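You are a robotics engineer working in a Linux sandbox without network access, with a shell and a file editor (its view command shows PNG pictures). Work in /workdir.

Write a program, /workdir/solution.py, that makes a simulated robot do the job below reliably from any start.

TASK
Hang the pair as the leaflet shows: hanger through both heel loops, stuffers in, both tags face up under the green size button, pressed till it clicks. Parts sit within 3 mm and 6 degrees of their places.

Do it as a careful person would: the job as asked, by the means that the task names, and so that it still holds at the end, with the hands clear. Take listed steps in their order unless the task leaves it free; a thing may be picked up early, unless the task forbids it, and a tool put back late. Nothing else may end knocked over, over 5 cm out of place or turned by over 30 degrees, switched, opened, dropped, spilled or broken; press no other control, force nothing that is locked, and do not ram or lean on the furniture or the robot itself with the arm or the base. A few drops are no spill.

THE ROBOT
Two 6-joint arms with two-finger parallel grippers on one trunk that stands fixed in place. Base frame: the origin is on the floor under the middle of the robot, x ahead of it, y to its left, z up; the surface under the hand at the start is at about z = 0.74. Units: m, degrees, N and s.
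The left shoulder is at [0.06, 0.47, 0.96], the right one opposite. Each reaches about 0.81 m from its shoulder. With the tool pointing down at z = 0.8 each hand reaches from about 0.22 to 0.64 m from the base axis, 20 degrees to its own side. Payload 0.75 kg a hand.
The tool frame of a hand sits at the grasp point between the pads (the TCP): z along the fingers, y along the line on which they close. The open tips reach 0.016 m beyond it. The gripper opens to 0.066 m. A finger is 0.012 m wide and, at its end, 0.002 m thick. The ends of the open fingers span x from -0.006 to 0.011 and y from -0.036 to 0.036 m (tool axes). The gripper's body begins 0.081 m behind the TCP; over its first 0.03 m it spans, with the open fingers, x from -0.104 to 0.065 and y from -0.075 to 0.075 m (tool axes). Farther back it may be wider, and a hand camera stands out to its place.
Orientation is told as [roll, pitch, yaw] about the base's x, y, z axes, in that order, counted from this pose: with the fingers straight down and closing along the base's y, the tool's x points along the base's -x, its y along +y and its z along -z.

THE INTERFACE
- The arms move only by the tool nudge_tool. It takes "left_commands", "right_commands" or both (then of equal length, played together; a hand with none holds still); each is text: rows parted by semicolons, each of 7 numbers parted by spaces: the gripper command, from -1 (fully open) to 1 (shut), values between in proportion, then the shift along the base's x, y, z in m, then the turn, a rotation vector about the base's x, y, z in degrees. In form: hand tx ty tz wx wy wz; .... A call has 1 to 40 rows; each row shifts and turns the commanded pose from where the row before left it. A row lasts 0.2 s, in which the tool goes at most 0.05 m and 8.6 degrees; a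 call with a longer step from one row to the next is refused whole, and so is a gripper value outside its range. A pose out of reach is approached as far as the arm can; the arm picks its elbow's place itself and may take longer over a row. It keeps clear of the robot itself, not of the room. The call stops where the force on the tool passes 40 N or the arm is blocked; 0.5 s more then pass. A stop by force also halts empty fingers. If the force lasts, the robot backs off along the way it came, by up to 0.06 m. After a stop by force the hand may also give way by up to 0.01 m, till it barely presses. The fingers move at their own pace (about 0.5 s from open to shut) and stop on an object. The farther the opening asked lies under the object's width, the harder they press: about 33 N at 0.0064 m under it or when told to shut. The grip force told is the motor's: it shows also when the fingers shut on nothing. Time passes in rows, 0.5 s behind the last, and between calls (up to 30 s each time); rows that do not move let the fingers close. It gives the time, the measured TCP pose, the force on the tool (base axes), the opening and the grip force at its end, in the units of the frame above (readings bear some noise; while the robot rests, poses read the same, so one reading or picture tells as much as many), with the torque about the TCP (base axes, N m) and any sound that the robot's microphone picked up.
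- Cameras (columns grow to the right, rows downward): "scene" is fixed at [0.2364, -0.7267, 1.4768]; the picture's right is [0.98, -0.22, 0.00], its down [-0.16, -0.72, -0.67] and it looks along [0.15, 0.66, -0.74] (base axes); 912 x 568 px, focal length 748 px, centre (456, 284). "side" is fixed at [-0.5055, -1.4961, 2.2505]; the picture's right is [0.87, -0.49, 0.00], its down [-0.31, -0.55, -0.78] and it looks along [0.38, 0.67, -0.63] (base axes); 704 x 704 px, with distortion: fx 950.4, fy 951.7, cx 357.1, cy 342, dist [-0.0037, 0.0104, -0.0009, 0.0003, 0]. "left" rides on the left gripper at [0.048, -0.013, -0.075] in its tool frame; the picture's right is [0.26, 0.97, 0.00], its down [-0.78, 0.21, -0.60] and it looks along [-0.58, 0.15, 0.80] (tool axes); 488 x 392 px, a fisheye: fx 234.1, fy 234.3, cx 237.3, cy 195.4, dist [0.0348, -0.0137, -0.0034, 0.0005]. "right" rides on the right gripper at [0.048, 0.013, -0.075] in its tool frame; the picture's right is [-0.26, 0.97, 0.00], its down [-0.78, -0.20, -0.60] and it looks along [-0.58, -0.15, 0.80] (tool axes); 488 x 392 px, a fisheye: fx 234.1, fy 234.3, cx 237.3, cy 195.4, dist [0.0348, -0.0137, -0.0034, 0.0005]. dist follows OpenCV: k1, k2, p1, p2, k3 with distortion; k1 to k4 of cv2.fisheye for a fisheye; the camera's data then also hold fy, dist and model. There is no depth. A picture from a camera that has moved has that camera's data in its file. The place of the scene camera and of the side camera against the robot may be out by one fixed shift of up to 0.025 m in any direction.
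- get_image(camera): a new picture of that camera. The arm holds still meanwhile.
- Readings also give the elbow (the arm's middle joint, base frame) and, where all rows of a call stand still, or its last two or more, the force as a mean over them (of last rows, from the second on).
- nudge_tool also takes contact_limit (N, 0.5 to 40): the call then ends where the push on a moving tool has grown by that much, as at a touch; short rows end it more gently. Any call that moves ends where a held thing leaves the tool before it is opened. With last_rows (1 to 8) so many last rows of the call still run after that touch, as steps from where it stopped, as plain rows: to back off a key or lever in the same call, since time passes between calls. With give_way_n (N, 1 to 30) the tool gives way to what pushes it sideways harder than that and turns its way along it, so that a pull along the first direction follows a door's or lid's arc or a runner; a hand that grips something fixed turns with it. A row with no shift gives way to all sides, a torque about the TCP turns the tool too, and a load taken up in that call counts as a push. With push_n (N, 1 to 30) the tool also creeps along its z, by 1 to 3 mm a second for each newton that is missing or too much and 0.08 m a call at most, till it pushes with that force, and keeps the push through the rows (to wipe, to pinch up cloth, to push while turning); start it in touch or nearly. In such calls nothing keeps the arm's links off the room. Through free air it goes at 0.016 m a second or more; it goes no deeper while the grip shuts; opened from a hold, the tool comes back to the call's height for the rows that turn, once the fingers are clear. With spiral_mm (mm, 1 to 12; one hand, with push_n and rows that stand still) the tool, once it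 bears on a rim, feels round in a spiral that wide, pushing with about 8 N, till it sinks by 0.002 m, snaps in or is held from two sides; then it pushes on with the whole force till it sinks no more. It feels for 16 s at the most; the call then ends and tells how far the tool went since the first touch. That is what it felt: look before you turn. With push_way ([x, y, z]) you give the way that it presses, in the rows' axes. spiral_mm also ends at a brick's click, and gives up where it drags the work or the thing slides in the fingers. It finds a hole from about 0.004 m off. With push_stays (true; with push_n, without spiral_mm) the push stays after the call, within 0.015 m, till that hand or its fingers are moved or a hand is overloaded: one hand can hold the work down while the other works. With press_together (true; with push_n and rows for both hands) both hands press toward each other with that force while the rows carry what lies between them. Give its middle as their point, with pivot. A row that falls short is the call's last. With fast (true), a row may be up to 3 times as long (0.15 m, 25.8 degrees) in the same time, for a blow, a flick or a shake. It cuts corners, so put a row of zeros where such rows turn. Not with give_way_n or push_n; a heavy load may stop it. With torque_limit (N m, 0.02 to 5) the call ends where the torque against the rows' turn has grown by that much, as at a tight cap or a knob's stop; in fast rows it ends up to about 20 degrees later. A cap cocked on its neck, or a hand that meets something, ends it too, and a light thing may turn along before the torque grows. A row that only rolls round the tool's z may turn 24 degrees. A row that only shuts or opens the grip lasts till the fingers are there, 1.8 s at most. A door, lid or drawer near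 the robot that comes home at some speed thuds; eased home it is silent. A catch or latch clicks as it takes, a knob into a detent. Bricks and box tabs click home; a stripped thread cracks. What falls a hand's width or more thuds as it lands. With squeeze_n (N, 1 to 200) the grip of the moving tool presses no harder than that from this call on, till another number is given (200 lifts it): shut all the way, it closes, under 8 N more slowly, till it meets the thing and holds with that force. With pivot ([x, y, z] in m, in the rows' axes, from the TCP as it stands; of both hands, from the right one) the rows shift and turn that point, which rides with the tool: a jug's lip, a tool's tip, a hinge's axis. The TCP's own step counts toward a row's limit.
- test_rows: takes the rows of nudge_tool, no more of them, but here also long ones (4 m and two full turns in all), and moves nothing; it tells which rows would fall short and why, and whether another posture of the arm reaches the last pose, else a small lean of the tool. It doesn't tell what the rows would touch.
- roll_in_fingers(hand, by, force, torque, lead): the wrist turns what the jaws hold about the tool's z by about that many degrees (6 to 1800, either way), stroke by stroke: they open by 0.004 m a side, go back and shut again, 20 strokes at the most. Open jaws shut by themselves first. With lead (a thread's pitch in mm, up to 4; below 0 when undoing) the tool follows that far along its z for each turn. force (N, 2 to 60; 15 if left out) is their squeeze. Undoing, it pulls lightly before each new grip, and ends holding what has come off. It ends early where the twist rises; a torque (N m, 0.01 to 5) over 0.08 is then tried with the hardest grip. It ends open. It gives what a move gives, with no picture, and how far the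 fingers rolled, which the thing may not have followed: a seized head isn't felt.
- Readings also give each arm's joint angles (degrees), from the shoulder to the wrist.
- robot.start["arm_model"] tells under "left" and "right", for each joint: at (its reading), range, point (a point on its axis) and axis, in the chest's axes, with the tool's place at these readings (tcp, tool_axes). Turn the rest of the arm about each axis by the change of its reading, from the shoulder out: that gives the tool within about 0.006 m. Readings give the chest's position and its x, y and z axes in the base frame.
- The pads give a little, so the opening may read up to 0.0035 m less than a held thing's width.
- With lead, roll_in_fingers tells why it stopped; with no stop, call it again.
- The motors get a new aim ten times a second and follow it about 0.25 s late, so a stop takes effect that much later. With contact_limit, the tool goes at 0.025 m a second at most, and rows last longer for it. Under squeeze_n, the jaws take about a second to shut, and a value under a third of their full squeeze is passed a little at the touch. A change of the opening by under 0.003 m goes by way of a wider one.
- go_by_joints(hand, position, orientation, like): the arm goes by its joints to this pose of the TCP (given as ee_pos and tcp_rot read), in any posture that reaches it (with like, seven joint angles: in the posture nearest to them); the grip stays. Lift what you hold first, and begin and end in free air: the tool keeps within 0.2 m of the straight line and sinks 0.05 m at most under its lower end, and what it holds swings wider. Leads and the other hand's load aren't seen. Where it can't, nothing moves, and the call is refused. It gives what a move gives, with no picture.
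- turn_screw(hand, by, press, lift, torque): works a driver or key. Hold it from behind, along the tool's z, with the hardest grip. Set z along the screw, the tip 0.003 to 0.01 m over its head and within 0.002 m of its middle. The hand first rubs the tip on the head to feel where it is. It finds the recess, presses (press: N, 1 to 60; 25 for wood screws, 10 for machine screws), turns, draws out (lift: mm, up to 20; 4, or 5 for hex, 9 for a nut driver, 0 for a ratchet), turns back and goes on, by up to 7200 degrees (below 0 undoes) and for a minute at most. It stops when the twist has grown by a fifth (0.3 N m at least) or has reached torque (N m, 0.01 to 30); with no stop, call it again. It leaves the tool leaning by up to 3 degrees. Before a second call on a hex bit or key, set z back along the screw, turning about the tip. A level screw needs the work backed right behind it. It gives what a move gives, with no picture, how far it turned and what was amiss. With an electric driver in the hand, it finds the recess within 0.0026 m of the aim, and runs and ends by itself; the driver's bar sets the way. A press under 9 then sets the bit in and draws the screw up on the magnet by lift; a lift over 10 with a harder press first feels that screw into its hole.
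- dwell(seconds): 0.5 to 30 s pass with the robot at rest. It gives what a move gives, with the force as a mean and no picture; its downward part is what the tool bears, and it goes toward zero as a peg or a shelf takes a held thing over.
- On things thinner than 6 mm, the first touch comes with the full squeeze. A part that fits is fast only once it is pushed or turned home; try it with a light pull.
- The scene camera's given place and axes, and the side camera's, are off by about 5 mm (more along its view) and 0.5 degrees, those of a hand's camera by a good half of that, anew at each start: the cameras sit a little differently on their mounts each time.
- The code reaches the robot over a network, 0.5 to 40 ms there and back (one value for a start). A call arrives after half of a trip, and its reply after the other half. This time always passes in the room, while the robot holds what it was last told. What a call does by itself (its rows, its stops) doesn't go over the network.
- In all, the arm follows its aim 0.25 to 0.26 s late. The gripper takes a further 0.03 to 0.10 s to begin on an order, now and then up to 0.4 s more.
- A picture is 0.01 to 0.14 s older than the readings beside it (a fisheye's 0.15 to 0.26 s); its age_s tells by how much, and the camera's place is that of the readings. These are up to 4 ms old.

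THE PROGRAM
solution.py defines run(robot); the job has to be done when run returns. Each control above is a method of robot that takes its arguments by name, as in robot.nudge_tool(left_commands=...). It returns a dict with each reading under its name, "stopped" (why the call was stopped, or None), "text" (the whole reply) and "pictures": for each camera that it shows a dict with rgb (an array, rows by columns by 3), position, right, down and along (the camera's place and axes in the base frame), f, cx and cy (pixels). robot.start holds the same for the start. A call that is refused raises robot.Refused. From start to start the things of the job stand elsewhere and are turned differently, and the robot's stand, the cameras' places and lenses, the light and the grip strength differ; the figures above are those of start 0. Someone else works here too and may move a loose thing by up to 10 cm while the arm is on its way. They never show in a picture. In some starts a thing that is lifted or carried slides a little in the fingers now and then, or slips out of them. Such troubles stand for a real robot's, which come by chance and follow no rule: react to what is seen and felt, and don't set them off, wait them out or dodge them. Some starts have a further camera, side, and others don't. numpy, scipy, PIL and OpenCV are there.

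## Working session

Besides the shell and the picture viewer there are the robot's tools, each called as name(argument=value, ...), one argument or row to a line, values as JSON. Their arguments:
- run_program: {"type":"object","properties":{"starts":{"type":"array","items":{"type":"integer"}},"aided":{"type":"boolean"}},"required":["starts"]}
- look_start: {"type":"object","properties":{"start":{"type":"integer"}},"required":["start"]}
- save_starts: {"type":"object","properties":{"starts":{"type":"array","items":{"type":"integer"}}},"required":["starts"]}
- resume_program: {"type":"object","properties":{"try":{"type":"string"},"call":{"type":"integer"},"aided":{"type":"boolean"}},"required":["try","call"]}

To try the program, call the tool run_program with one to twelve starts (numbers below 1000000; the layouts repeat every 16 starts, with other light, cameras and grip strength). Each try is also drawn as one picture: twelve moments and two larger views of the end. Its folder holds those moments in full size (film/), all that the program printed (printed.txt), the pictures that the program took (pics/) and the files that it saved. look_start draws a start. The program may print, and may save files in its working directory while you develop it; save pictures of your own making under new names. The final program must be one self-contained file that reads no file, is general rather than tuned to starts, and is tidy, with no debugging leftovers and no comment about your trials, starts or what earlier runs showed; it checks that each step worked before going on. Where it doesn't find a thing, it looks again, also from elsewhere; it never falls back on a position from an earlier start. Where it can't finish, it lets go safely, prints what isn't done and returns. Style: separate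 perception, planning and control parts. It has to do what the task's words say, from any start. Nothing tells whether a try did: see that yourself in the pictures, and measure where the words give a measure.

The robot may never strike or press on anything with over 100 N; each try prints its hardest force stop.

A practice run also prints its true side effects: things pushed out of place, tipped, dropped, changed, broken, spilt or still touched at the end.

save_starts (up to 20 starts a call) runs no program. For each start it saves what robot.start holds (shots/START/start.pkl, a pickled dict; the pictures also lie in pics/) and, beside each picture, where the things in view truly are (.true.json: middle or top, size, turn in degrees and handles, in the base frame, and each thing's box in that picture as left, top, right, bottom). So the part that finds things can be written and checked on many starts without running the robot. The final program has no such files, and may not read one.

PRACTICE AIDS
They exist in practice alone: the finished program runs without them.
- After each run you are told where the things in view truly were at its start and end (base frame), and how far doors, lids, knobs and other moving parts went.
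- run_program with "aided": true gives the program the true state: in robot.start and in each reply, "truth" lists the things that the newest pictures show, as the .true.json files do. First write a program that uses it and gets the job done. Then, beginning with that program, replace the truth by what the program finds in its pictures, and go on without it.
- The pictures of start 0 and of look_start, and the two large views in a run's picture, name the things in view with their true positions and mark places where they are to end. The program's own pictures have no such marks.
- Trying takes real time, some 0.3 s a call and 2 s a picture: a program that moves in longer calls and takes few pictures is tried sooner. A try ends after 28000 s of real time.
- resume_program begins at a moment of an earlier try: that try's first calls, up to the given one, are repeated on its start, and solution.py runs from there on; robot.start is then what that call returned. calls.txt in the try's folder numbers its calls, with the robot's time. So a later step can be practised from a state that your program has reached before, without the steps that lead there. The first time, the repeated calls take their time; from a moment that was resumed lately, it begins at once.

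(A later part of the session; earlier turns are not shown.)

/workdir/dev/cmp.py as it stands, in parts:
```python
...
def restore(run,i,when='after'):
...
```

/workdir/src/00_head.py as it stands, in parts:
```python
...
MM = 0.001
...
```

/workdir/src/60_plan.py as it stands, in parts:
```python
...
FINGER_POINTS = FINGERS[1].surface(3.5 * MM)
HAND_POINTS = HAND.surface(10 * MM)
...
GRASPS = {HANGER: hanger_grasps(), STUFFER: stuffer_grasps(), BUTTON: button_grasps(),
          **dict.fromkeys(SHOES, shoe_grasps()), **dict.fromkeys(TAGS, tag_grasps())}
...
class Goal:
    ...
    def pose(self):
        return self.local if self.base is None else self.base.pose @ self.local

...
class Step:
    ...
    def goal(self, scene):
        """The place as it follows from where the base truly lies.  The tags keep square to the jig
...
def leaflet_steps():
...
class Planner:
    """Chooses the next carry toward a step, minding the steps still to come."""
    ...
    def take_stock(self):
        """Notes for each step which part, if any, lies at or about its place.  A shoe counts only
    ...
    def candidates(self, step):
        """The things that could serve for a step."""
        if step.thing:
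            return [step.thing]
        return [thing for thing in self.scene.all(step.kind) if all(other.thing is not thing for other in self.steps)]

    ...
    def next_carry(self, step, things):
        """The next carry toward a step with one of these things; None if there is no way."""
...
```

run_program(
  starts=[1001,1002,1003,1004,1005,1006,1007,1008,1009,1010,1011,1012],
)

```text
start 1001: the program ran to its end; ended at 686 s after 413 calls; force stops 0; side effects: none; picture: runs/033_start1001/film.png
truly, at the start (base frame, m): studded hanger middle [0.375, 0.263, 0.771], turned -92.0 degrees; kraft tag middle [0.38, 0.163, 0.763], turned -92.0 degrees; barcode tag middle [0.378, 0.098, 0.763], turned -92.0 degrees; light blue trainer middle [0.609, -0.344, 0.782], turned -124.0 degrees; pulp stuffer middle [0.394, 0.027, 0.772], turned -70.0 degrees; light blue trainer middle [0.529, -0.091, 0.782], turned -14.0 degrees; pulp stuffer middle [0.549, -0.48, 0.772], turned -27.0 degrees; green size button middle [0.422, -0.159, 0.748], turned -59.0 degrees; tag rest middle [0.382, 0.198, 0.751], turned -92.0 degrees; shoe strap middle [0.532, -0.082, 0.802], turned to -0.0 degrees (shut 0.0, open 110.0); yellow size button middle [0.52, 0.22, 0.748], turned -90.0 degrees; shoe strap middle [0.617, -0.349, 0.802], turned to -0.0 degrees (shut 0.0, open 110.0); red size button middle [0.56, 0.28, 0.748], turned -90.0 degrees
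truly, at the end (base frame, m): studded hanger middle [0.406, -0.049, 0.819], turned -90.0 degrees; kraft tag middle [0.405, -0.029, 0.815], turned -179.0 degrees; barcode tag middle [0.405, -0.069, 0.816], turned 1.0 degrees; light blue trainer middle [0.531, -0.005, 0.782], turned -90.0 degrees; pulp stuffer middle [0.499, -0.094, 0.795], turned -90.0 degrees; light blue trainer middle [0.532, -0.094, 0.782], turned -89.0 degrees; pulp stuffer middle [0.498, -0.005, 0.795], turned -89.0 degrees; green size button middle [0.404, -0.049, 0.825], turned -54.0 degrees; tag rest middle [0.382, 0.198, 0.751], turned -92.0 degrees
truly, parts that move: shoe strap turns from 0 (shut) to 110 (open) degrees: -0 at the start, -0 to -0 on the way, -0 at the end; shoe strap turns from 0 (shut) to 110 (open) degrees: -0 at the start, -0 to -0 on the way, -0 at the end; shoe strap turns from 0 (shut) to 110 (open) degrees: -0 at the start, -0 to -0 on the way, -0 at the end; shoe strap turns from 0 (shut) to 110 (open) degrees: -0 at the start, -0 to -0 on the way, -0 at the end; shoe strap turns from 0 (shut) to 110 (open) degrees: -0 at the start, -0 to -0 on the way, -0 at the end; shoe strap turns from 0 (shut) to 110 (open) degrees: -0 at the start, -0 to -0 on the way, -0 at the end; shoe strap turns from 0 (shut) to 110 (open) degrees: -0 at the start, -0 to -0 on the way, -0 at the end; shoe strap turns from 0 (shut) to 110 (open) degrees: -0 at the start, -0 to -0 on the way, -0 at the end
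The pair is hung.

start 1002: the program ran to its end; ended at 456 s after 259 calls; force stops 0; side effects: none; picture: runs/033_start1002/film.png
truly, at the start (base frame, m): studded hanger middle [0.352, 0.333, 0.771], turned -86.0 degrees; kraft tag middle [0.369, 0.234, 0.763], turned -86.0 degrees; barcode tag middle [0.374, 0.169, 0.763], turned -86.0 degrees; light blue trainer middle [0.52, -0.419, 0.782], turned -41.0 degrees; pulp stuffer middle [0.341, -0.311, 0.772], turned -10.0 degrees; light blue trainer middle [0.521, -0.207, 0.782], turned -157.0 degrees; pulp stuffer middle [0.31, -0.196, 0.772], turned -107.0 degrees; green size button middle [0.395, 0.076, 0.748], turned 32.0 degrees; shoe strap middle [0.524, -0.216, 0.802], turned to -0.0 degrees (shut 0.0, open 110.0); tag rest middle [0.366, 0.269, 0.751], turned -86.0 degrees; shoe strap middle [0.526, -0.412, 0.802], turned to -0.0 degrees (shut 0.0, open 110.0); yellow size button middle [0.52, 0.22, 0.748], turned -90.0 degrees; red size button middle [0.56, 0.28, 0.748], turned -90.0 degrees; leaflet middle [0.747, -0.045, 0.873], turned -99.0 degrees
truly, at the end (base frame, m): studded hanger middle [0.406, -0.05, 0.819], turned -90.0 degrees; kraft tag middle [0.404, -0.03, 0.815], turned 179.0 degrees; barcode tag middle [0.404, -0.07, 0.816], turned 0.0 degrees; light blue trainer middle [0.532, -0.005, 0.782], turned -88.0 degrees; pulp stuffer middle [0.496, -0.006, 0.795], turned -87.0 degrees; light blue trainer middle [0.532, -0.093, 0.782], turned -89.0 degrees; pulp stuffer middle [0.498, -0.095, 0.795], turned -89.0 degrees; green size button middle [0.404, -0.05, 0.825], turned -11.0 degrees; tag rest middle [0.366, 0.269, 0.751], turned -86.0 degrees
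truly, parts that move: shoe strap turns from 0 (shut) to 110 (open) degrees: -0 at the start, -0 to -0 on the way, -0 at the end; shoe strap turns from 0 (shut) to 110 (open) degrees: -0 at the start, -0 to -0 on the way, -0 at the end; shoe strap turns from 0 (shut) to 110 (open) degrees: -0 at the start, -0 to -0 on the way, -0 at the end; shoe strap turns from 0 (shut) to 110 (open) degrees: -0 at the start, -0 to -0 on the way, -0 at the end; shoe strap turns from 0 (shut) to 110 (open) degrees: -0 at the start, -0 to -0 on the way, -0 at the end; shoe strap turns from 0 (shut) to 110 (open) degrees: -0 at the start, -0 to -0 on the way, -0 at the end; shoe strap turns from 0 (shut) to 110 (open) degrees: -0 at the start, -0 to -0 on the way, -0 at the end; shoe strap turns from 0 (shut) to 110 (open) degrees: -0 at the start, -0 to -0 on the way, -0 at the end
The pair is hung.

start 1003: the program did not end by itself; ended at 164 s after 89 calls; force stops 0; side effects: none; picture: runs/033_start1003/film.png
truly, at the start (base frame, m): studded hanger middle [0.363, 0.286, 0.771], turned -87.0 degrees; kraft tag middle [0.378, 0.187, 0.763], turned -87.0 degrees; barcode tag middle [0.382, 0.122, 0.763], turned -87.0 degrees; light blue trainer middle [0.476, -0.396, 0.782], turned -151.0 degrees; pulp stuffer middle [0.316, -0.022, 0.772], turned 121.0 degrees; light blue trainer middle [0.559, -0.127, 0.782], turned 41.0 degrees; pulp stuffer middle [0.408, -0.228, 0.772], turned 25.0 degrees; green size button middle [0.428, -0.107, 0.748], turned -78.0 degrees; shoe strap middle [0.553, -0.119, 0.802], turned to -0.0 degrees (shut 0.0, open 110.0); tag rest middle [0.376, 0.222, 0.751], turned -87.0 degrees; yellow size button middle [0.47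, 0.17, 0.748], turned -90.0 degrees; shoe strap middle [0.481, -0.404, 0.802], turned to -0.0 degrees (shut 0.0, open 110.0); red size button middle [0.51, 0.23, 0.748], turned -90.0 degrees; leaflet middle [0.785, -0.121, 0.873], turned -91.0 degrees
truly, at the end (base frame, m): studded hanger middle [0.356, -0.099, 0.819], turned -90.0 degrees; kraft tag middle [0.378, 0.187, 0.763], turned -87.0 degrees; barcode tag middle [0.382, 0.122, 0.763], turned -87.0 degrees; light blue trainer middle [0.476, -0.396, 0.782], turned -151.0 degrees; pulp stuffer middle [0.316, -0.022, 0.772], turned 121.0 degrees; light blue trainer middle [0.302, -0.294, 0.782], turned 157.0 degrees; pulp stuffer middle [0.408, -0.228, 0.772], turned 25.0 degrees; green size button middle [0.484, -0.254, 0.748], turned -94.0 degrees; shoe strap middle [0.481, -0.404, 0.802], turned to -0.0 degrees (shut 0.0, open 110.0); shoe strap middle [0.298, -0.302, 0.802], turned to -0.0 degrees (shut 0.0, open 110.0); leaflet middle [0.785, -0.121, 0.873], turned -91.0 degrees; tag rest middle [0.376, 0.222, 0.751], turned -87.0 degrees; ball of twine middle [0.82, -0.51, 0.775], turned -90.0 degrees; yellow size button middle [0.47, 0.17, 0.748], turned -90.0 degrees
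truly, parts that move: shoe strap turns from 0 (shut) to 110 (open) degrees: -0 at the start, -0 to -0 on the way, -0 at the end; shoe strap turns from 0 (shut) to 110 (open) degrees: -0 at the start, -0 to -0 on the way, -0 at the end; shoe strap turns from 0 (shut) to 110 (open) degrees: -0 at the start, -0 to -0 on the way, -0 at the end; shoe strap turns from 0 (shut) to 110 (open) degrees: -0 at the start, -0 to -0 on the way, -0 at the end; shoe strap turns from 0 (shut) to 110 (open) degrees: -0 at the start, -0 to -0 on the way, -0 at the end; shoe strap turns from 0 (shut) to 110 (open) degrees: -0 at the start, -0 to -0 on the way, -0 at the end; shoe strap turns from 0 (shut) to 110 (open) degrees: -0 at the start, -0 to -0 on the way, -0 at the end; shoe strap turns from 0 (shut) to 110 (open) degrees: -0 at the start, -0 to -0 on the way, -0 at the end

start 1004: the program ran to its end; ended at 535 s after 342 calls; force stops 0; side effects: none; picture: runs/033_start1004/film.png
truly, at the start (base frame, m): studded hanger middle [0.37, 0.199, 0.771], turned -93.0 degrees; kraft tag middle [0.373, 0.098, 0.763], turned -93.0 degrees; barcode tag middle [0.369, 0.033, 0.763], turned -93.0 degrees; light blue trainer middle [0.463, -0.571, 0.782], turned -91.0 degrees; pulp stuffer middle [0.319, -0.16, 0.772], turned -74.0 degrees; light blue trainer middle [0.411, -0.328, 0.782], turned -71.0 degrees; pulp stuffer middle [0.577, -0.193, 0.772], turned 158.0 degrees; green size button middle [0.397, -0.057, 0.748], turned 164.0 degrees; tag rest middle [0.375, 0.133, 0.751], turned -93.0 degrees; yellow size button middle [0.52, 0.07, 0.748], turned -90.0 degrees; red size button middle [0.56, 0.13, 0.748], turned -90.0 degrees; shoe strap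 middle [0.42, -0.325, 0.802], turned to -0.0 degrees (shut 0.0, open 110.0)
truly, at the end (base frame, m): studded hanger middle [0.406, -0.2, 0.819], turned -90.0 degrees; kraft tag middle [0.405, -0.18, 0.815], turned 180.0 degrees; barcode tag middle [0.405, -0.22, 0.816], turned 0.0 degrees; light blue trainer middle [0.531, -0.156, 0.782], turned -89.0 degrees; pulp stuffer middle [0.496, -0.155, 0.795], turned -90.0 degrees; light blue trainer middle [0.531, -0.243, 0.782], turned -90.0 degrees; pulp stuffer middle [0.497, -0.244, 0.795], turned 90.0 degrees; green size button middle [0.404, -0.2, 0.825], turned -179.0 degrees; tag rest middle [0.375, 0.133, 0.751], turned -93.0 degrees
truly, parts that move: shoe strap turns from 0 (shut) to 110 (open) degrees: -0 at the start, -0 to -0 on the way, -0 at the end; shoe strap turns from 0 (shut) to 110 (open) degrees: -0 at the start, -0 to -0 on the way, -0 at the end; shoe strap turns from 0 (shut) to 110 (open) degrees: -0 at the start, -0 to -0 on the way, -0 at the end; shoe strap turns from 0 (shut) to 110 (open) degrees: -0 at the start, -0 to -0 on the way, -0 at the end; shoe strap turns from 0 (shut) to 110 (open) degrees: -0 at the start, -0 to -0 on the way, -0 at the end; shoe strap turns from 0 (shut) to 110 (open) degrees: -0 at the start, -0 to -0 on the way, -0 at the end; shoe strap turns from 0 (shut) to 110 (open) degrees: -0 at the start, -0 to -0 on the way, -0 at the end; shoe strap turns from 0 (shut) to 110 (open) degrees: -0 at the start, -0 to -0 on the way, -0 at the end
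The pair is hung.

start 1005: the program ran to its end; ended at 559 s after 355 calls; force stops 0; side effects: none; picture: runs/033_start1005/film.png
truly, at the start (base frame, m): studded hanger middle [0.4, 0.249, 0.771], turned -109.0 degrees; kraft tag middle [0.376, 0.151, 0.763], turned -109.0 degrees; barcode tag middle [0.354, 0.09, 0.763], turned -109.0 degrees; light blue trainer middle [0.543, -0.084, 0.782], turned 20.0 degrees; pulp stuffer middle [0.594, -0.326, 0.772], turned 7.0 degrees; light blue trainer middle [0.397, -0.308, 0.782], turned -93.0 degrees; pulp stuffer middle [0.386, -0.472, 0.772], turned -180.0 degrees; green size button middle [0.601, 0.277, 0.748], turned 95.0 degrees; shoe strap middle [0.406, -0.309, 0.802], turned to -0.0 degrees (shut 0.0, open 110.0); tag rest middle [0.387, 0.185, 0.751], turned -109.0 degrees; shoe strap middle [0.539, -0.075, 0.802], turned to -0.0 degrees (shut 0.0, open 110.0); yellow size button middle [0.52, 0.17, 0.748], turned -90.0 degrees; red size button middle [0.56, 0.23, 0.748], turned -90.0 degrees
truly, at the end (base frame, m): studded hanger middle [0.405, -0.101, 0.819], turned -89.0 degrees; kraft tag middle [0.404, -0.08, 0.815], turned -180.0 degrees; barcode tag middle [0.404, -0.121, 0.816], turned 1.0 degrees; light blue trainer middle [0.532, -0.057, 0.782], turned -90.0 degrees; pulp stuffer middle [0.499, -0.142, 0.795], turned -92.0 degrees; light blue trainer middle [0.532, -0.142, 0.782], turned -91.0 degrees; pulp stuffer middle [0.498, -0.057, 0.795], turned 90.0 degrees; green size button middle [0.404, -0.101, 0.825], turned 106.0 degrees; tag rest middle [0.387, 0.185, 0.751], turned -109.0 degrees
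truly, parts that move: shoe strap turns from 0 (shut) to 110 (open) degrees: -0 at the start, -0 to -0 on the way, -0 at the end; shoe strap turns from 0 (shut) to 110 (open) degrees: -0 at the start, -0 to -0 on the way, -0 at the end; shoe strap turns from 0 (shut) to 110 (open) degrees: -0 at the start, -0 to -0 on the way, -0 at the end; shoe strap turns from 0 (shut) to 110 (open) degrees: -0 at the start, -0 to -0 on the way, -0 at the end; shoe strap turns from 0 (shut) to 110 (open) degrees: -0 at the start, -0 to -0 on the way, -0 at the end; shoe strap turns from 0 (shut) to 110 (open) degrees: -0 at the start, -0 to -0 on the way, -0 at the end; shoe strap turns from 0 (shut) to 110 (open) degrees: -0 at the start, -0 to -0 on the way, -0 at the end; shoe strap turns from 0 (shut) to 110 (open) degrees: -0 at the start, -0 to -0 on the way, -0 at the end
The pair is hung.

start 1006: the program ran to its end; ended at 488 s after 302 calls; force stops 0; side effects: none; picture: runs/033_start1006/film.png
truly, at the start (base frame, m): studded hanger middle [0.354, 0.127, 0.771], turned -95.0 degrees; kraft tag middle [0.354, 0.027, 0.763], turned -95.0 degrees; barcode tag middle [0.348, -0.038, 0.763], turned -95.0 degrees; light blue trainer middle [0.555, -0.525, 0.782], turned -75.0 degrees; pulp stuffer middle [0.544, -0.038, 0.772], turned 25.0 degrees; light blue trainer middle [0.495, -0.405, 0.782], turned 88.0 degrees; pulp stuffer middle [0.358, -0.34, 0.772], turned -49.0 degrees; green size button middle [0.479, -0.12, 0.748], turned -49.0 degrees; tag rest middle [0.357, 0.062, 0.751], turned -95.0 degrees; shoe strap middle [0.485, -0.404, 0.802], turned to -0.0 degrees (shut 0.0, open 110.0); yellow size button middle [0.52, 0.12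, 0.748], turned -90.0 degrees; red size button middle [0.56, 0.18, 0.748], turned -90.0 degrees
truly, at the end (base frame, m): studded hanger middle [0.406, -0.149, 0.819], turned -91.0 degrees; kraft tag middle [0.403, -0.13, 0.815], turned -180.0 degrees; barcode tag middle [0.404, -0.17, 0.816], turned 0.0 degrees; light blue trainer middle [0.533, -0.108, 0.782], turned -89.0 degrees; pulp stuffer middle [0.499, -0.107, 0.795], turned -89.0 degrees; light blue trainer middle [0.532, -0.194, 0.782], turned -89.0 degrees; pulp stuffer middle [0.497, -0.192, 0.795], turned -91.0 degrees; green size button middle [0.404, -0.149, 0.825], turned -65.0 degrees; tag rest middle [0.357, 0.062, 0.751], turned -95.0 degrees
truly, parts that move: shoe strap turns from 0 (shut) to 110 (open) degrees: -0 at the start, -0 to -0 on the way, -0 at the end; shoe strap turns from 0 (shut) to 110 (open) degrees: -0 at the start, -0 to -0 on the way, -0 at the end; shoe strap turns from 0 (shut) to 110 (open) degrees: -0 at the start, -0 to -0 on the way, -0 at the end; shoe strap turns from 0 (shut) to 110 (open) degrees: -0 at the start, -0 to -0 on the way, -0 at the end; shoe strap turns from 0 (shut) to 110 (open) degrees: -0 at the start, -0 to -0 on the way, -0 at the end; shoe strap turns from 0 (shut) to 110 (open) degrees: -0 at the start, -0 to -0 on the way, -0 at the end; shoe strap turns from 0 (shut) to 110 (open) degrees: -0 at the start, -0 to -0 on the way, -0 at the end; shoe strap turns from 0 (shut) to 110 (open) degrees: -0 at the start, -0 to -0 on the way, -0 at the end
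The pair is hung.

start 1007: the program ran to its end; ended at 669 s after 409 calls; force stops 0; side effects: none; picture: runs/033_start1007/film.png
truly, at the start (base frame, m): studded hanger middle [0.425, 0.331, 0.771], turned -101.0 degrees; kraft tag middle [0.414, 0.231, 0.763], turned -101.0 degrees; barcode tag middle [0.401, 0.167, 0.763], turned -101.0 degrees; light blue trainer middle [0.47, -0.47, 0.782], turned -109.0 degrees; pulp stuffer middle [0.446, -0.225, 0.772], turned 59.0 degrees; light blue trainer middle [0.57, -0.256, 0.782], turned -169.0 degrees; pulp stuffer middle [0.42, -0.155, 0.772], turned -62.0 degrees; green size button middle [0.519, -0.037, 0.748], turned -175.0 degrees; tag rest middle [0.421, 0.265, 0.751], turned -101.0 degrees; yellow size button middle [0.57, 0.22, 0.748], turned -90.0 degrees; shoe strap middle [0.571, -0.266, 0.802], turned to -0.0 degrees (shut 0.0, open 110.0); red size button middle [0.61, 0.28, 0.748], turned -90.0 degrees; shoe strap middle [0.479, -0.472, 0.802], turned to -0.0 degrees (shut 0.0, open 110.0)
truly, at the end (base frame, m): studded hanger middle [0.456, -0.049, 0.819], turned -91.0 degrees; kraft tag middle [0.454, -0.03, 0.815], turned -179.0 degrees; barcode tag middle [0.454, -0.069, 0.816], turned 0.0 degrees; light blue trainer middle [0.581, -0.006, 0.782], turned -88.0 degrees; pulp stuffer middle [0.547, -0.009, 0.795], turned 91.0 degrees; light blue trainer middle [0.582, -0.093, 0.782], turned -89.0 degrees; pulp stuffer middle [0.548, -0.091, 0.795], turned -90.0 degrees; green size button middle [0.454, -0.049, 0.825], turned -176.0 degrees; tag rest middle [0.421, 0.265, 0.751], turned -101.0 degrees
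truly, parts that move: shoe strap turns from 0 (shut) to 110 (open) degrees: -0 at the start, -0 to -0 on the way, -0 at the end; shoe strap turns from 0 (shut) to 110 (open) degrees: -0 at the start, -0 to -0 on the way, -0 at the end; shoe strap turns from 0 (shut) to 110 (open) degrees: -0 at the start, -0 to -0 on the way, -0 at the end; shoe strap turns from 0 (shut) to 110 (open) degrees: -0 at the start, -0 to -0 on the way, -0 at the end; shoe strap turns from 0 (shut) to 110 (open) degrees: -0 at the start, -0 to -0 on the way, -0 at the end; shoe strap turns from 0 (shut) to 110 (open) degrees: -0 at the start, -0 to -0 on the way, -0 at the end; shoe strap turns from 0 (shut) to 110 (open) degrees: -0 at the start, -0 to -0 on the way, -0 at the end; shoe strap turns from 0 (shut) to 110 (open) degrees: -0 at the start, -0 to -0 on the way, -0 at the end
The pair is hung.

start 1008: the program did not end by itself; ended at 133 s after 65 calls; force stops 0; side effects: none; picture: runs/033_start1008/film.png
truly, at the start (base frame, m): studded hanger middle [0.297, 0.316, 0.771], turned -97.0 degrees; kraft tag middle [0.294, 0.216, 0.763], turned -97.0 degrees; barcode tag middle [0.285, 0.152, 0.763], turned -97.0 degrees; light blue trainer middle [0.358, -0.362, 0.782], turned 13.0 degrees; pulp stuffer middle [0.354, -0.175, 0.772], turned 108.0 degrees; light blue trainer middle [0.47, 0.087, 0.782], turned 1.0 degrees; pulp stuffer middle [0.251, -0.248, 0.772], turned -116.0 degrees; green size button middle [0.201, 0.334, 0.748], turned -103.0 degrees; shoe strap middle [0.47, 0.096, 0.802], turned to -0.0 degrees (shut 0.0, open 110.0); yellow size button middle [0.42, 0.22, 0.748], turned -90.0 degrees; shoe strap middle [0.356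, -0.353, 0.802], turned to -0.0 degrees (shut 0.0, open 110.0); tag rest middle [0.298, 0.251, 0.751], turned -97.0 degrees; red size button middle [0.46, 0.28, 0.748], turned -90.0 degrees; leaflet middle [0.714, -0.053, 0.873], turned -82.0 degrees
truly, at the end (base frame, m): studded hanger middle [0.306, -0.05, 0.819], turned -90.0 degrees; kraft tag middle [0.294, 0.216, 0.763], turned -97.0 degrees; barcode tag middle [0.285, 0.152, 0.763], turned -97.0 degrees; light blue trainer middle [0.358, -0.362, 0.782], turned 13.0 degrees; pulp stuffer middle [0.354, -0.175, 0.772], turned 108.0 degrees; light blue trainer middle [0.481, -0.245, 0.782], turned -112.0 degrees; pulp stuffer middle [0.251, -0.248, 0.772], turned -116.0 degrees; green size button middle [0.201, 0.334, 0.748], turned -103.0 degrees; shoe strap middle [0.489, -0.248, 0.802], turned to -0.0 degrees (shut 0.0, open 110.0); shoe strap middle [0.356, -0.353, 0.802], turned to -0.0 degrees (shut 0.0, open 110.0); leaflet middle [0.714, -0.053, 0.873], turned -82.0 degrees; tag rest middle [0.298, 0.251, 0.751], turned -97.0 degrees; ball of twine middle [0.77, -0.46, 0.775], turned -90.0 degrees; yellow size button middle [0.42, 0.22, 0.748], turned -90.0 degrees
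truly, parts that move: shoe strap turns from 0 (shut) to 110 (open) degrees: -0 at the start, -0 to -0 on the way, -0 at the end; shoe strap turns from 0 (shut) to 110 (open) degrees: -0 at the start, -0 to -0 on the way, -0 at the end; shoe strap turns from 0 (shut) to 110 (open) degrees: -0 at the start, -0 to -0 on the way, -0 at the end; shoe strap turns from 0 (shut) to 110 (open) degrees: -0 at the start, -0 to -0 on the way, -0 at the end; shoe strap turns from 0 (shut) to 110 (open) degrees: -0 at the start, -0 to -0 on the way, -0 at the end; shoe strap turns from 0 (shut) to 110 (open) degrees: -0 at the start, -0 to -0 on the way, -0 at the end; shoe strap turns from 0 (shut) to 110 (open) degrees: -0 at the start, -0 to -0 on the way, -0 at the end; shoe strap turns from 0 (shut) to 110 (open) degrees: -0 at the start, -0 to -0 on the way, -0 at the end

start 1009: the program ran to its end; ended at 426 s after 273 calls; force stops 0; side effects: none; picture: runs/033_start1009/film.png
truly, at the start (base frame, m): studded hanger middle [0.352, 0.294, 0.771], turned -81.0 degrees; kraft tag middle [0.377, 0.196, 0.763], turned -81.0 degrees; barcode tag middle [0.388, 0.132, 0.763], turned -81.0 degrees; light blue trainer middle [0.434, -0.474, 0.782], turned -94.0 degrees; pulp stuffer middle [0.261, -0.169, 0.772], turned 27.0 degrees; light blue trainer middle [0.401, -0.258, 0.782], turned -164.0 degrees; pulp stuffer middle [0.601, -0.306, 0.772], turned 46.0 degrees; green size button middle [0.263, 0.268, 0.748], turned 163.0 degrees; shoe strap middle [0.403, -0.268, 0.802], turned to -0.0 degrees (shut 0.0, open 110.0); tag rest middle [0.372, 0.231, 0.751], turned -81.0 degrees; yellow size button middle [0.47, 0.22, 0.748], turned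 -90.0 degrees; shoe strap middle [0.443, -0.474, 0.802], turned to -0.0 degrees (shut 0.0, open 110.0); red size button middle [0.51, 0.28, 0.748], turned -90.0 degrees; leaflet middle [0.721, 0.06, 0.873], turned -74.0 degrees
truly, at the end (base frame, m): studded hanger middle [0.355, -0.05, 0.819], turned -90.0 degrees; kraft tag middle [0.354, -0.03, 0.815], turned -180.0 degrees; barcode tag middle [0.353, -0.07, 0.816], turned 0.0 degrees; light blue trainer middle [0.482, -0.006, 0.782], turned -89.0 degrees; pulp stuffer middle [0.447, -0.091, 0.795], turned 89.0 degrees; light blue trainer middle [0.482, -0.094, 0.782], turned -90.0 degrees; pulp stuffer middle [0.447, -0.009, 0.795], turned 90.0 degrees; green size button middle [0.353, -0.05, 0.825], turned -123.0 degrees; tag rest middle [0.372, 0.231, 0.751], turned -81.0 degrees
truly, parts that move: shoe strap turns from 0 (shut) to 110 (open) degrees: -0 at the start, -0 to -0 on the way, -0 at the end; shoe strap turns from 0 (shut) to 110 (open) degrees: -0 at the start, -0 to -0 on the way, -0 at the end; shoe strap turns from 0 (shut) to 110 (open) degrees: -0 at the start, -0 to -0 on the way, -0 at the end; shoe strap turns from 0 (shut) to 110 (open) degrees: -0 at the start, -0 to -0 on the way, -0 at the end; shoe strap turns from 0 (shut) to 110 (open) degrees: -0 at the start, -0 to -0 on the way, -0 at the end; shoe strap turns from 0 (shut) to 110 (open) degrees: -0 at the start, -0 to -0 on the way, -0 at the end; shoe strap turns from 0 (shut) to 110 (open) degrees: -0 at the start, -0 to -0 on the way, -0 at the end; shoe strap turns from 0 (shut) to 110 (open) degrees: -0 at the start, -0 to -0 on the way, -0 at the end
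The pair is hung.

start 1010: the program ran to its end; ended at 845 s after 536 calls; force stops 1, the hardest at 40 N; side effects: none; picture: runs/033_start1010/film.png
truly, at the start (base frame, m): studded hanger middle [0.434, 0.305, 0.771], turned -97.0 degrees; kraft tag middle [0.43, 0.204, 0.763], turned -97.0 degrees; barcode tag middle [0.422, 0.14, 0.763], turned -97.0 degrees; light blue trainer middle [0.657, -0.428, 0.782], turned 103.0 degrees; pulp stuffer middle [0.429, 0.046, 0.772], turned 36.0 degrees; light blue trainer middle [0.566, -0.257, 0.782], turned -44.0 degrees; pulp stuffer middle [0.424, -0.307, 0.772], turned 38.0 degrees; green size button middle [0.499, 0.033, 0.748], turned 81.0 degrees; tag rest middle [0.435, 0.239, 0.751], turned -97.0 degrees; shoe strap middle [0.573, -0.25, 0.802], turned to -0.0 degrees (shut 0.0, open 110.0); yellow size button middle [0.62, 0.17, 0.748], turned -90.0 degrees
truly, at the end (base frame, m): studded hanger middle [0.506, -0.099, 0.819], turned -91.0 degrees; kraft tag middle [0.504, -0.078, 0.815], turned -179.0 degrees; barcode tag middle [0.503, -0.118, 0.816], turned -1.0 degrees; light blue trainer middle [0.632, -0.057, 0.782], turned -89.0 degrees; pulp stuffer middle [0.598, -0.143, 0.795], turned -89.0 degrees; light blue trainer middle [0.633, -0.143, 0.782], turned -89.0 degrees; pulp stuffer middle [0.599, -0.056, 0.795], turned 91.0 degrees; green size button middle [0.504, -0.099, 0.825], turned 84.0 degrees; tag rest middle [0.435, 0.239, 0.751], turned -97.0 degrees
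truly, parts that move: shoe strap turns from 0 (shut) to 110 (open) degrees: -0 at the start, -0 to -0 on the way, -0 at the end; shoe strap turns from 0 (shut) to 110 (open) degrees: -0 at the start, -0 to -0 on the way, -0 at the end; shoe strap turns from 0 (shut) to 110 (open) degrees: -0 at the start, -0 to -0 on the way, -0 at the end; shoe strap turns from 0 (shut) to 110 (open) degrees: -0 at the start, -0 to -0 on the way, -0 at the end; shoe strap turns from 0 (shut) to 110 (open) degrees: -0 at the start, -0 to -0 on the way, -0 at the end; shoe strap turns from 0 (shut) to 110 (open) degrees: -0 at the start, -0 to -0 on the way, -0 at the end; shoe strap turns from 0 (shut) to 110 (open) degrees: -0 at the start, -0 to -0 on the way, -0 at the end; shoe strap turns from 0 (shut) to 110 (open) degrees: -0 at the start, -0 to -0 on the way, -0 at the end
The pair is hung.

start 1011: the program ran to its end; ended at 470 s after 309 calls; force stops 0; side effects: none; picture: runs/033_start1011/film.png
truly, at the start (base frame, m): studded hanger middle [0.274, 0.126, 0.771], turned -76.0 degrees; kraft tag middle [0.307, 0.031, 0.763], turned -76.0 degrees; barcode tag middle [0.323, -0.032, 0.763], turned -76.0 degrees; light blue trainer middle [0.316, -0.45, 0.782], turned 141.0 degrees; pulp stuffer middle [0.258, -0.247, 0.772], turned -166.0 degrees; light blue trainer middle [0.444, -0.236, 0.782], turned -170.0 degrees; pulp stuffer middle [0.627, -0.23, 0.772], turned -171.0 degrees; green size button middle [0.513, 0.097, 0.748], turned -137.0 degrees; tag rest middle [0.299, 0.065, 0.751], turned -76.0 degrees; yellow size button middle [0.47, 0.12, 0.748], turned -90.0 degrees; red size button middle [0.51, 0.18, 0.748], turned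 -90.0 degrees; shoe strap middle [0.446, -0.245, 0.802], turned to -0.0 degrees (shut 0.0, open 110.0); shoe strap middle [0.311, -0.457, 0.802], turned to -0.0 degrees (shut 0.0, open 110.0)
truly, at the end (base frame, m): studded hanger middle [0.356, -0.151, 0.819], turned -89.0 degrees; kraft tag middle [0.354, -0.132, 0.815], turned -179.0 degrees; barcode tag middle [0.355, -0.171, 0.816], turned 1.0 degrees; light blue trainer middle [0.482, -0.108, 0.782], turned -90.0 degrees; pulp stuffer middle [0.448, -0.107, 0.795], turned -90.0 degrees; light blue trainer middle [0.482, -0.193, 0.782], turned -90.0 degrees; pulp stuffer middle [0.447, -0.191, 0.795], turned -91.0 degrees; green size button middle [0.354, -0.151, 0.825], turned 171.0 degrees; tag rest middle [0.299, 0.065, 0.751], turned -76.0 degrees
truly, parts that move: shoe strap turns from 0 (shut) to 110 (open) degrees: -0 at the start, -0 to -0 on the way, -0 at the end; shoe strap turns from 0 (shut) to 110 (open) degrees: -0 at the start, -0 to -0 on the way, -0 at the end; shoe strap turns from 0 (shut) to 110 (open) degrees: -0 at the start, -0 to -0 on the way, -0 at the end; shoe strap turns from 0 (shut) to 110 (open) degrees: -0 at the start, -0 to -0 on the way, -0 at the end; shoe strap turns from 0 (shut) to 110 (open) degrees: -0 at the start, -0 to -0 on the way, -0 at the end; shoe strap turns from 0 (shut) to 110 (open) degrees: -0 at the start, -0 to -0 on the way, -0 at the end; shoe strap turns from 0 (shut) to 110 (open) degrees: -0 at the start, -0 to -0 on the way, -0 at the end; shoe strap turns from 0 (shut) to 110 (open) degrees: -0 at the start, -0 to -0 on the way, -0 at the end
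The pair is hung.

start 1012: the program ran to its end; ended at 517 s after 327 calls; force stops 0; side effects: none; picture: runs/033_start1012/film.png
truly, at the start (base frame, m): studded hanger middle [0.282, 0.225, 0.771], turned -76.0 degrees; kraft tag middle [0.314, 0.13, 0.763], turned -76.0 degrees; barcode tag middle [0.33, 0.067, 0.763], turned -76.0 degrees; light blue trainer middle [0.34, -0.563, 0.782], turned 165.0 degrees; pulp stuffer middle [0.262, -0.032, 0.772], turned -166.0 degrees; light blue trainer middle [0.498, -0.072, 0.782], turned -119.0 degrees; pulp stuffer middle [0.42, -0.301, 0.772], turned 109.0 degrees; green size button middle [0.253, -0.252, 0.748], turned 40.0 degrees; shoe strap middle [0.506, -0.077, 0.802], turned to -0.0 degrees (shut 0.0, open 110.0); tag rest middle [0.306, 0.164, 0.751], turned -76.0 degrees; yellow size button middle [0.47, 0.12, 0.748], turned -90.0 degrees; red size button middle [0.51, 0.18, 0.748], turned -90.0 degrees
truly, at the end (base frame, m): studded hanger middle [0.356, -0.15, 0.819], turned -90.0 degrees; kraft tag middle [0.354, -0.13, 0.815], turned -179.0 degrees; barcode tag middle [0.355, -0.169, 0.816], turned 1.0 degrees; light blue trainer middle [0.482, -0.107, 0.782], turned -90.0 degrees; pulp stuffer middle [0.446, -0.194, 0.795], turned 88.0 degrees; light blue trainer middle [0.481, -0.193, 0.782], turned -90.0 degrees; pulp stuffer middle [0.45, -0.106, 0.795], turned 90.0 degrees; green size button middle [0.354, -0.15, 0.825], turned 39.0 degrees; tag rest middle [0.306, 0.164, 0.751], turned -76.0 degrees
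truly, parts that move: shoe strap turns from 0 (shut) to 110 (open) degrees: -0 at the start, -0 to -0 on the way, -0 at the end; shoe strap turns from 0 (shut) to 110 (open) degrees: -0 at the start, -0 to -0 on the way, -0 at the end; shoe strap turns from 0 (shut) to 110 (open) degrees: -0 at the start, -0 to -0 on the way, -0 at the end; shoe strap turns from 0 (shut) to 110 (open) degrees: -0 at the start, -0 to -0 on the way, -0 at the end; shoe strap turns from 0 (shut) to 110 (open) degrees: -0 at the start, -0 to -0 on the way, -0 at the end; shoe strap turns from 0 (shut) to 110 (open) degrees: -0 at the start, -0 to -0 on the way, -0 at the end; shoe strap turns from 0 (shut) to 110 (open) degrees: -0 at the start, -0 to -0 on the way, -0 at the end; shoe strap turns from 0 (shut) to 110 (open) degrees: -0 at the start, -0 to -0 on the way, -0 at the end
The pair is hung.
```

```bash
cd /workdir/dev && cat > mem.py <<'E'
import tracemalloc,resource
from mc import *
rss=lambda: resource.getrusage(0).ru_maxrss/1024
print('loaded',rss(),len(HAND_POINTS),len(FINGER_POINTS),{k.name:len(v) for k,v in GRASPS.items()})
import cProfile,pstats
sc=restore('033_start1008',23)[0]; steps=leaflet_steps(); pl=Planner(sc,steps); pl.take_stock()
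print('restored',rss())
step=steps[1]
pr=cProfile.Profile(); pr.enable(); t0=time.time()
c=pl.next_carry(step,pl.candidates(step)); pr.disable()
print(c.thing.name,c.tool.hand,c.cost,np.round(c.goal.pose[:2,3]/MM),time.time()-t0,rss())
pstats.Stats(pr).sort_stats('tottime').print_stats(10)
E
python mem.py | cut -c1-150 | grep -v "^$"; cat ../src/20_mesh.py | sed -n 1,75p
```

```text
loaded 124.08203125 994 1236 {'hanger': 432, 'stuffer': 296, 'green button': 984, 'left shoe': 1595, 'right shoe': 1595, 'kraft tag': 504, 'barcode ta
restored 125.1640625
left shoe right 2.8051590596656446 [355.  -9.] 18.638867616653442 717.03515625
         9001 function calls (8972 primitive calls) in 18.639 seconds
   Ordered by: internal time
   List reduced from 171 to 10 due to restriction <10>
   ncalls  tottime  percall  cumtime  percall filename:lineno(function)
       30    8.234    0.274    8.234    0.274 /workdir/src/60_plan.py:15(apply_each)
      134    2.858    0.021    2.858    0.021 {method 'astype' of 'numpy.ndarray' objects}
       50    2.823    0.056    8.725    0.175 /workdir/src/60_plan.py:37(room)
      134    2.644    0.020    5.888    0.044 /workdir/src/45_detect.py:17(index)
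       15    1.207    0.080   18.263    1.218 /workdir/src/60_plan.py:57(hand_cost)
      481    0.133    0.000    0.133    0.000 {method 'reduce' of 'numpy.ufunc' objects}
       48    0.127    0.003    0.127    0.003 {dilate}
        8    0.042    0.005    0.306    0.038 /workdir/src/60_plan.py:25(__init__)
        7    0.025    0.004    0.025    0.004 {convexHull}
# ======================================================================================
# Models: meshes
# ======================================================================================

# Colours of the materials; they are used relative to each other, so a colour cast does no harm.
# Those after "unknown" serve for edges only, not for labelling pixels.
PALETTE = {
    "table": (74, 107, 92), "white": (221, 215, 207), "metal": (169, 166, 172),
    "blue": (35, 60, 90), "black": (47, 46, 47), "wood": (144, 110, 77),
    "kraft": (207, 168, 114), "print": (105, 83, 70), "cloth": (155, 177, 199),
    "purple": (136, 120, 176), "lining": (52, 45, 81), "sole": (147, 144, 151),
    "pulp": (135, 127, 114), "green": (32, 87, 44), "lit green": (79, 154, 94),
    "yellow": (198, 170, 52), "red": (181, 59, 59), "steel": (144, 140, 144), "unknown": (0, 0, 0),
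    "bore": (14, 58, 26),
}
MATERIAL = {name: index for index, name in enumerate(PALETTE)}


class Mesh:
    """Triangles with materials, joined from lofts given in millimetres."""

    def __init__(self, lofts):
        starts = np.cumsum([0] + [len(v) for v, _, _ in lofts])
        self.vertices = np.vstack([v for v, _, _ in lofts]) * MM
        self.faces = np.vstack([f + s for (_, f, _), s in zip(lofts, starts)])
        self.materials = np.concatenate([m for _, _, m in lofts])
        a, b, c = self.vertices[self.faces].transpose(1, 0, 2)
        self.normals = unit(np.cross(b - a, c - a))
        self.offsets = np.sum(self.normals * a, axis=1)
        pairs = np.sort(self.faces[:, [0, 1, 1, 2, 2, 0]].reshape(-1, 2), axis=1)
        order = np.lexsort(pairs.T)
        self.edges = pairs[order[::2]]
        self.edge_faces = order.reshape(-1, 2) // 3
        one, other = self.edge_faces.T
        crease = np.sum(self.normals[one] * self.normals[other], axis=1) < 0.5
        self.marked = crease | (self.materials[one] != self.materials[other])
        self.centre = (self.vertices.min(0) + self.vertices.max(0)) / 2
        self.radius = np.linalg.norm(self.vertices - self.centre, axis=1).max()

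    def placed(self, pose):
        """The mesh at a pose, as a loft for joining it to others."""
        return apply(pose, self.vertices) / MM, self.faces, self.materials

    def surface(self, spacing):
        """Points all over the surface, about one in each cube of that side."""
        corners = self.vertices[self.faces]
        longest = np.linalg.norm(corners - np.roll(corners, 1, axis=1), axis=2).max(axis=1)
        steps = np.ceil(1.5 * longest / spacing).astype(int)
        clouds = []
        for count in np.unique(steps):
            a, b = np.triu_indices(count + 1)
            shares = np.c_[a, b - a, count - b] / count
            clouds.append((shares @ corners[steps == count]).reshape(-1, 3))
        points = np.vstack(clouds)
        points = points[np.argsort(-np.linalg.norm(points - self.centre, axis=1))]
        cubes = np.floor(points / spacing).astype(np.int64) @ (1, 1 << 16, 1 << 32)
        return points[np.unique(cubes, return_index=True)[1]]


def loft(rings, material, capped=True):
    """Closed surface through rings of points.  The material is one name, or one entry for
    each of first cap, bands and last cap: a name, or a list of names round the ring.  Without
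    caps the last ring joins the first."""
    rings = np.asarray(rings, float)
    count, size = rings.shape[:2]
    vertices = rings.reshape(-1, 3)
    here, ahead = np.arange(size), (np.arange(size) + 1) % size
    strips = []
    for k in range(count - 1 if capped else count):
        low, high = k * size, (k + 1) % count * size
        strips.append(np.r_[np.c_[low + here, low + ahead, high + ahead],
                            np.c_[low + here, high + ahead, high + here]])
    if capped:
        vertices = np.vstack([vertices, rings[0].mean(0), rings[-1].mean(0)])
        hub, last = np.full(size, count * size), (count - 1) * size
```

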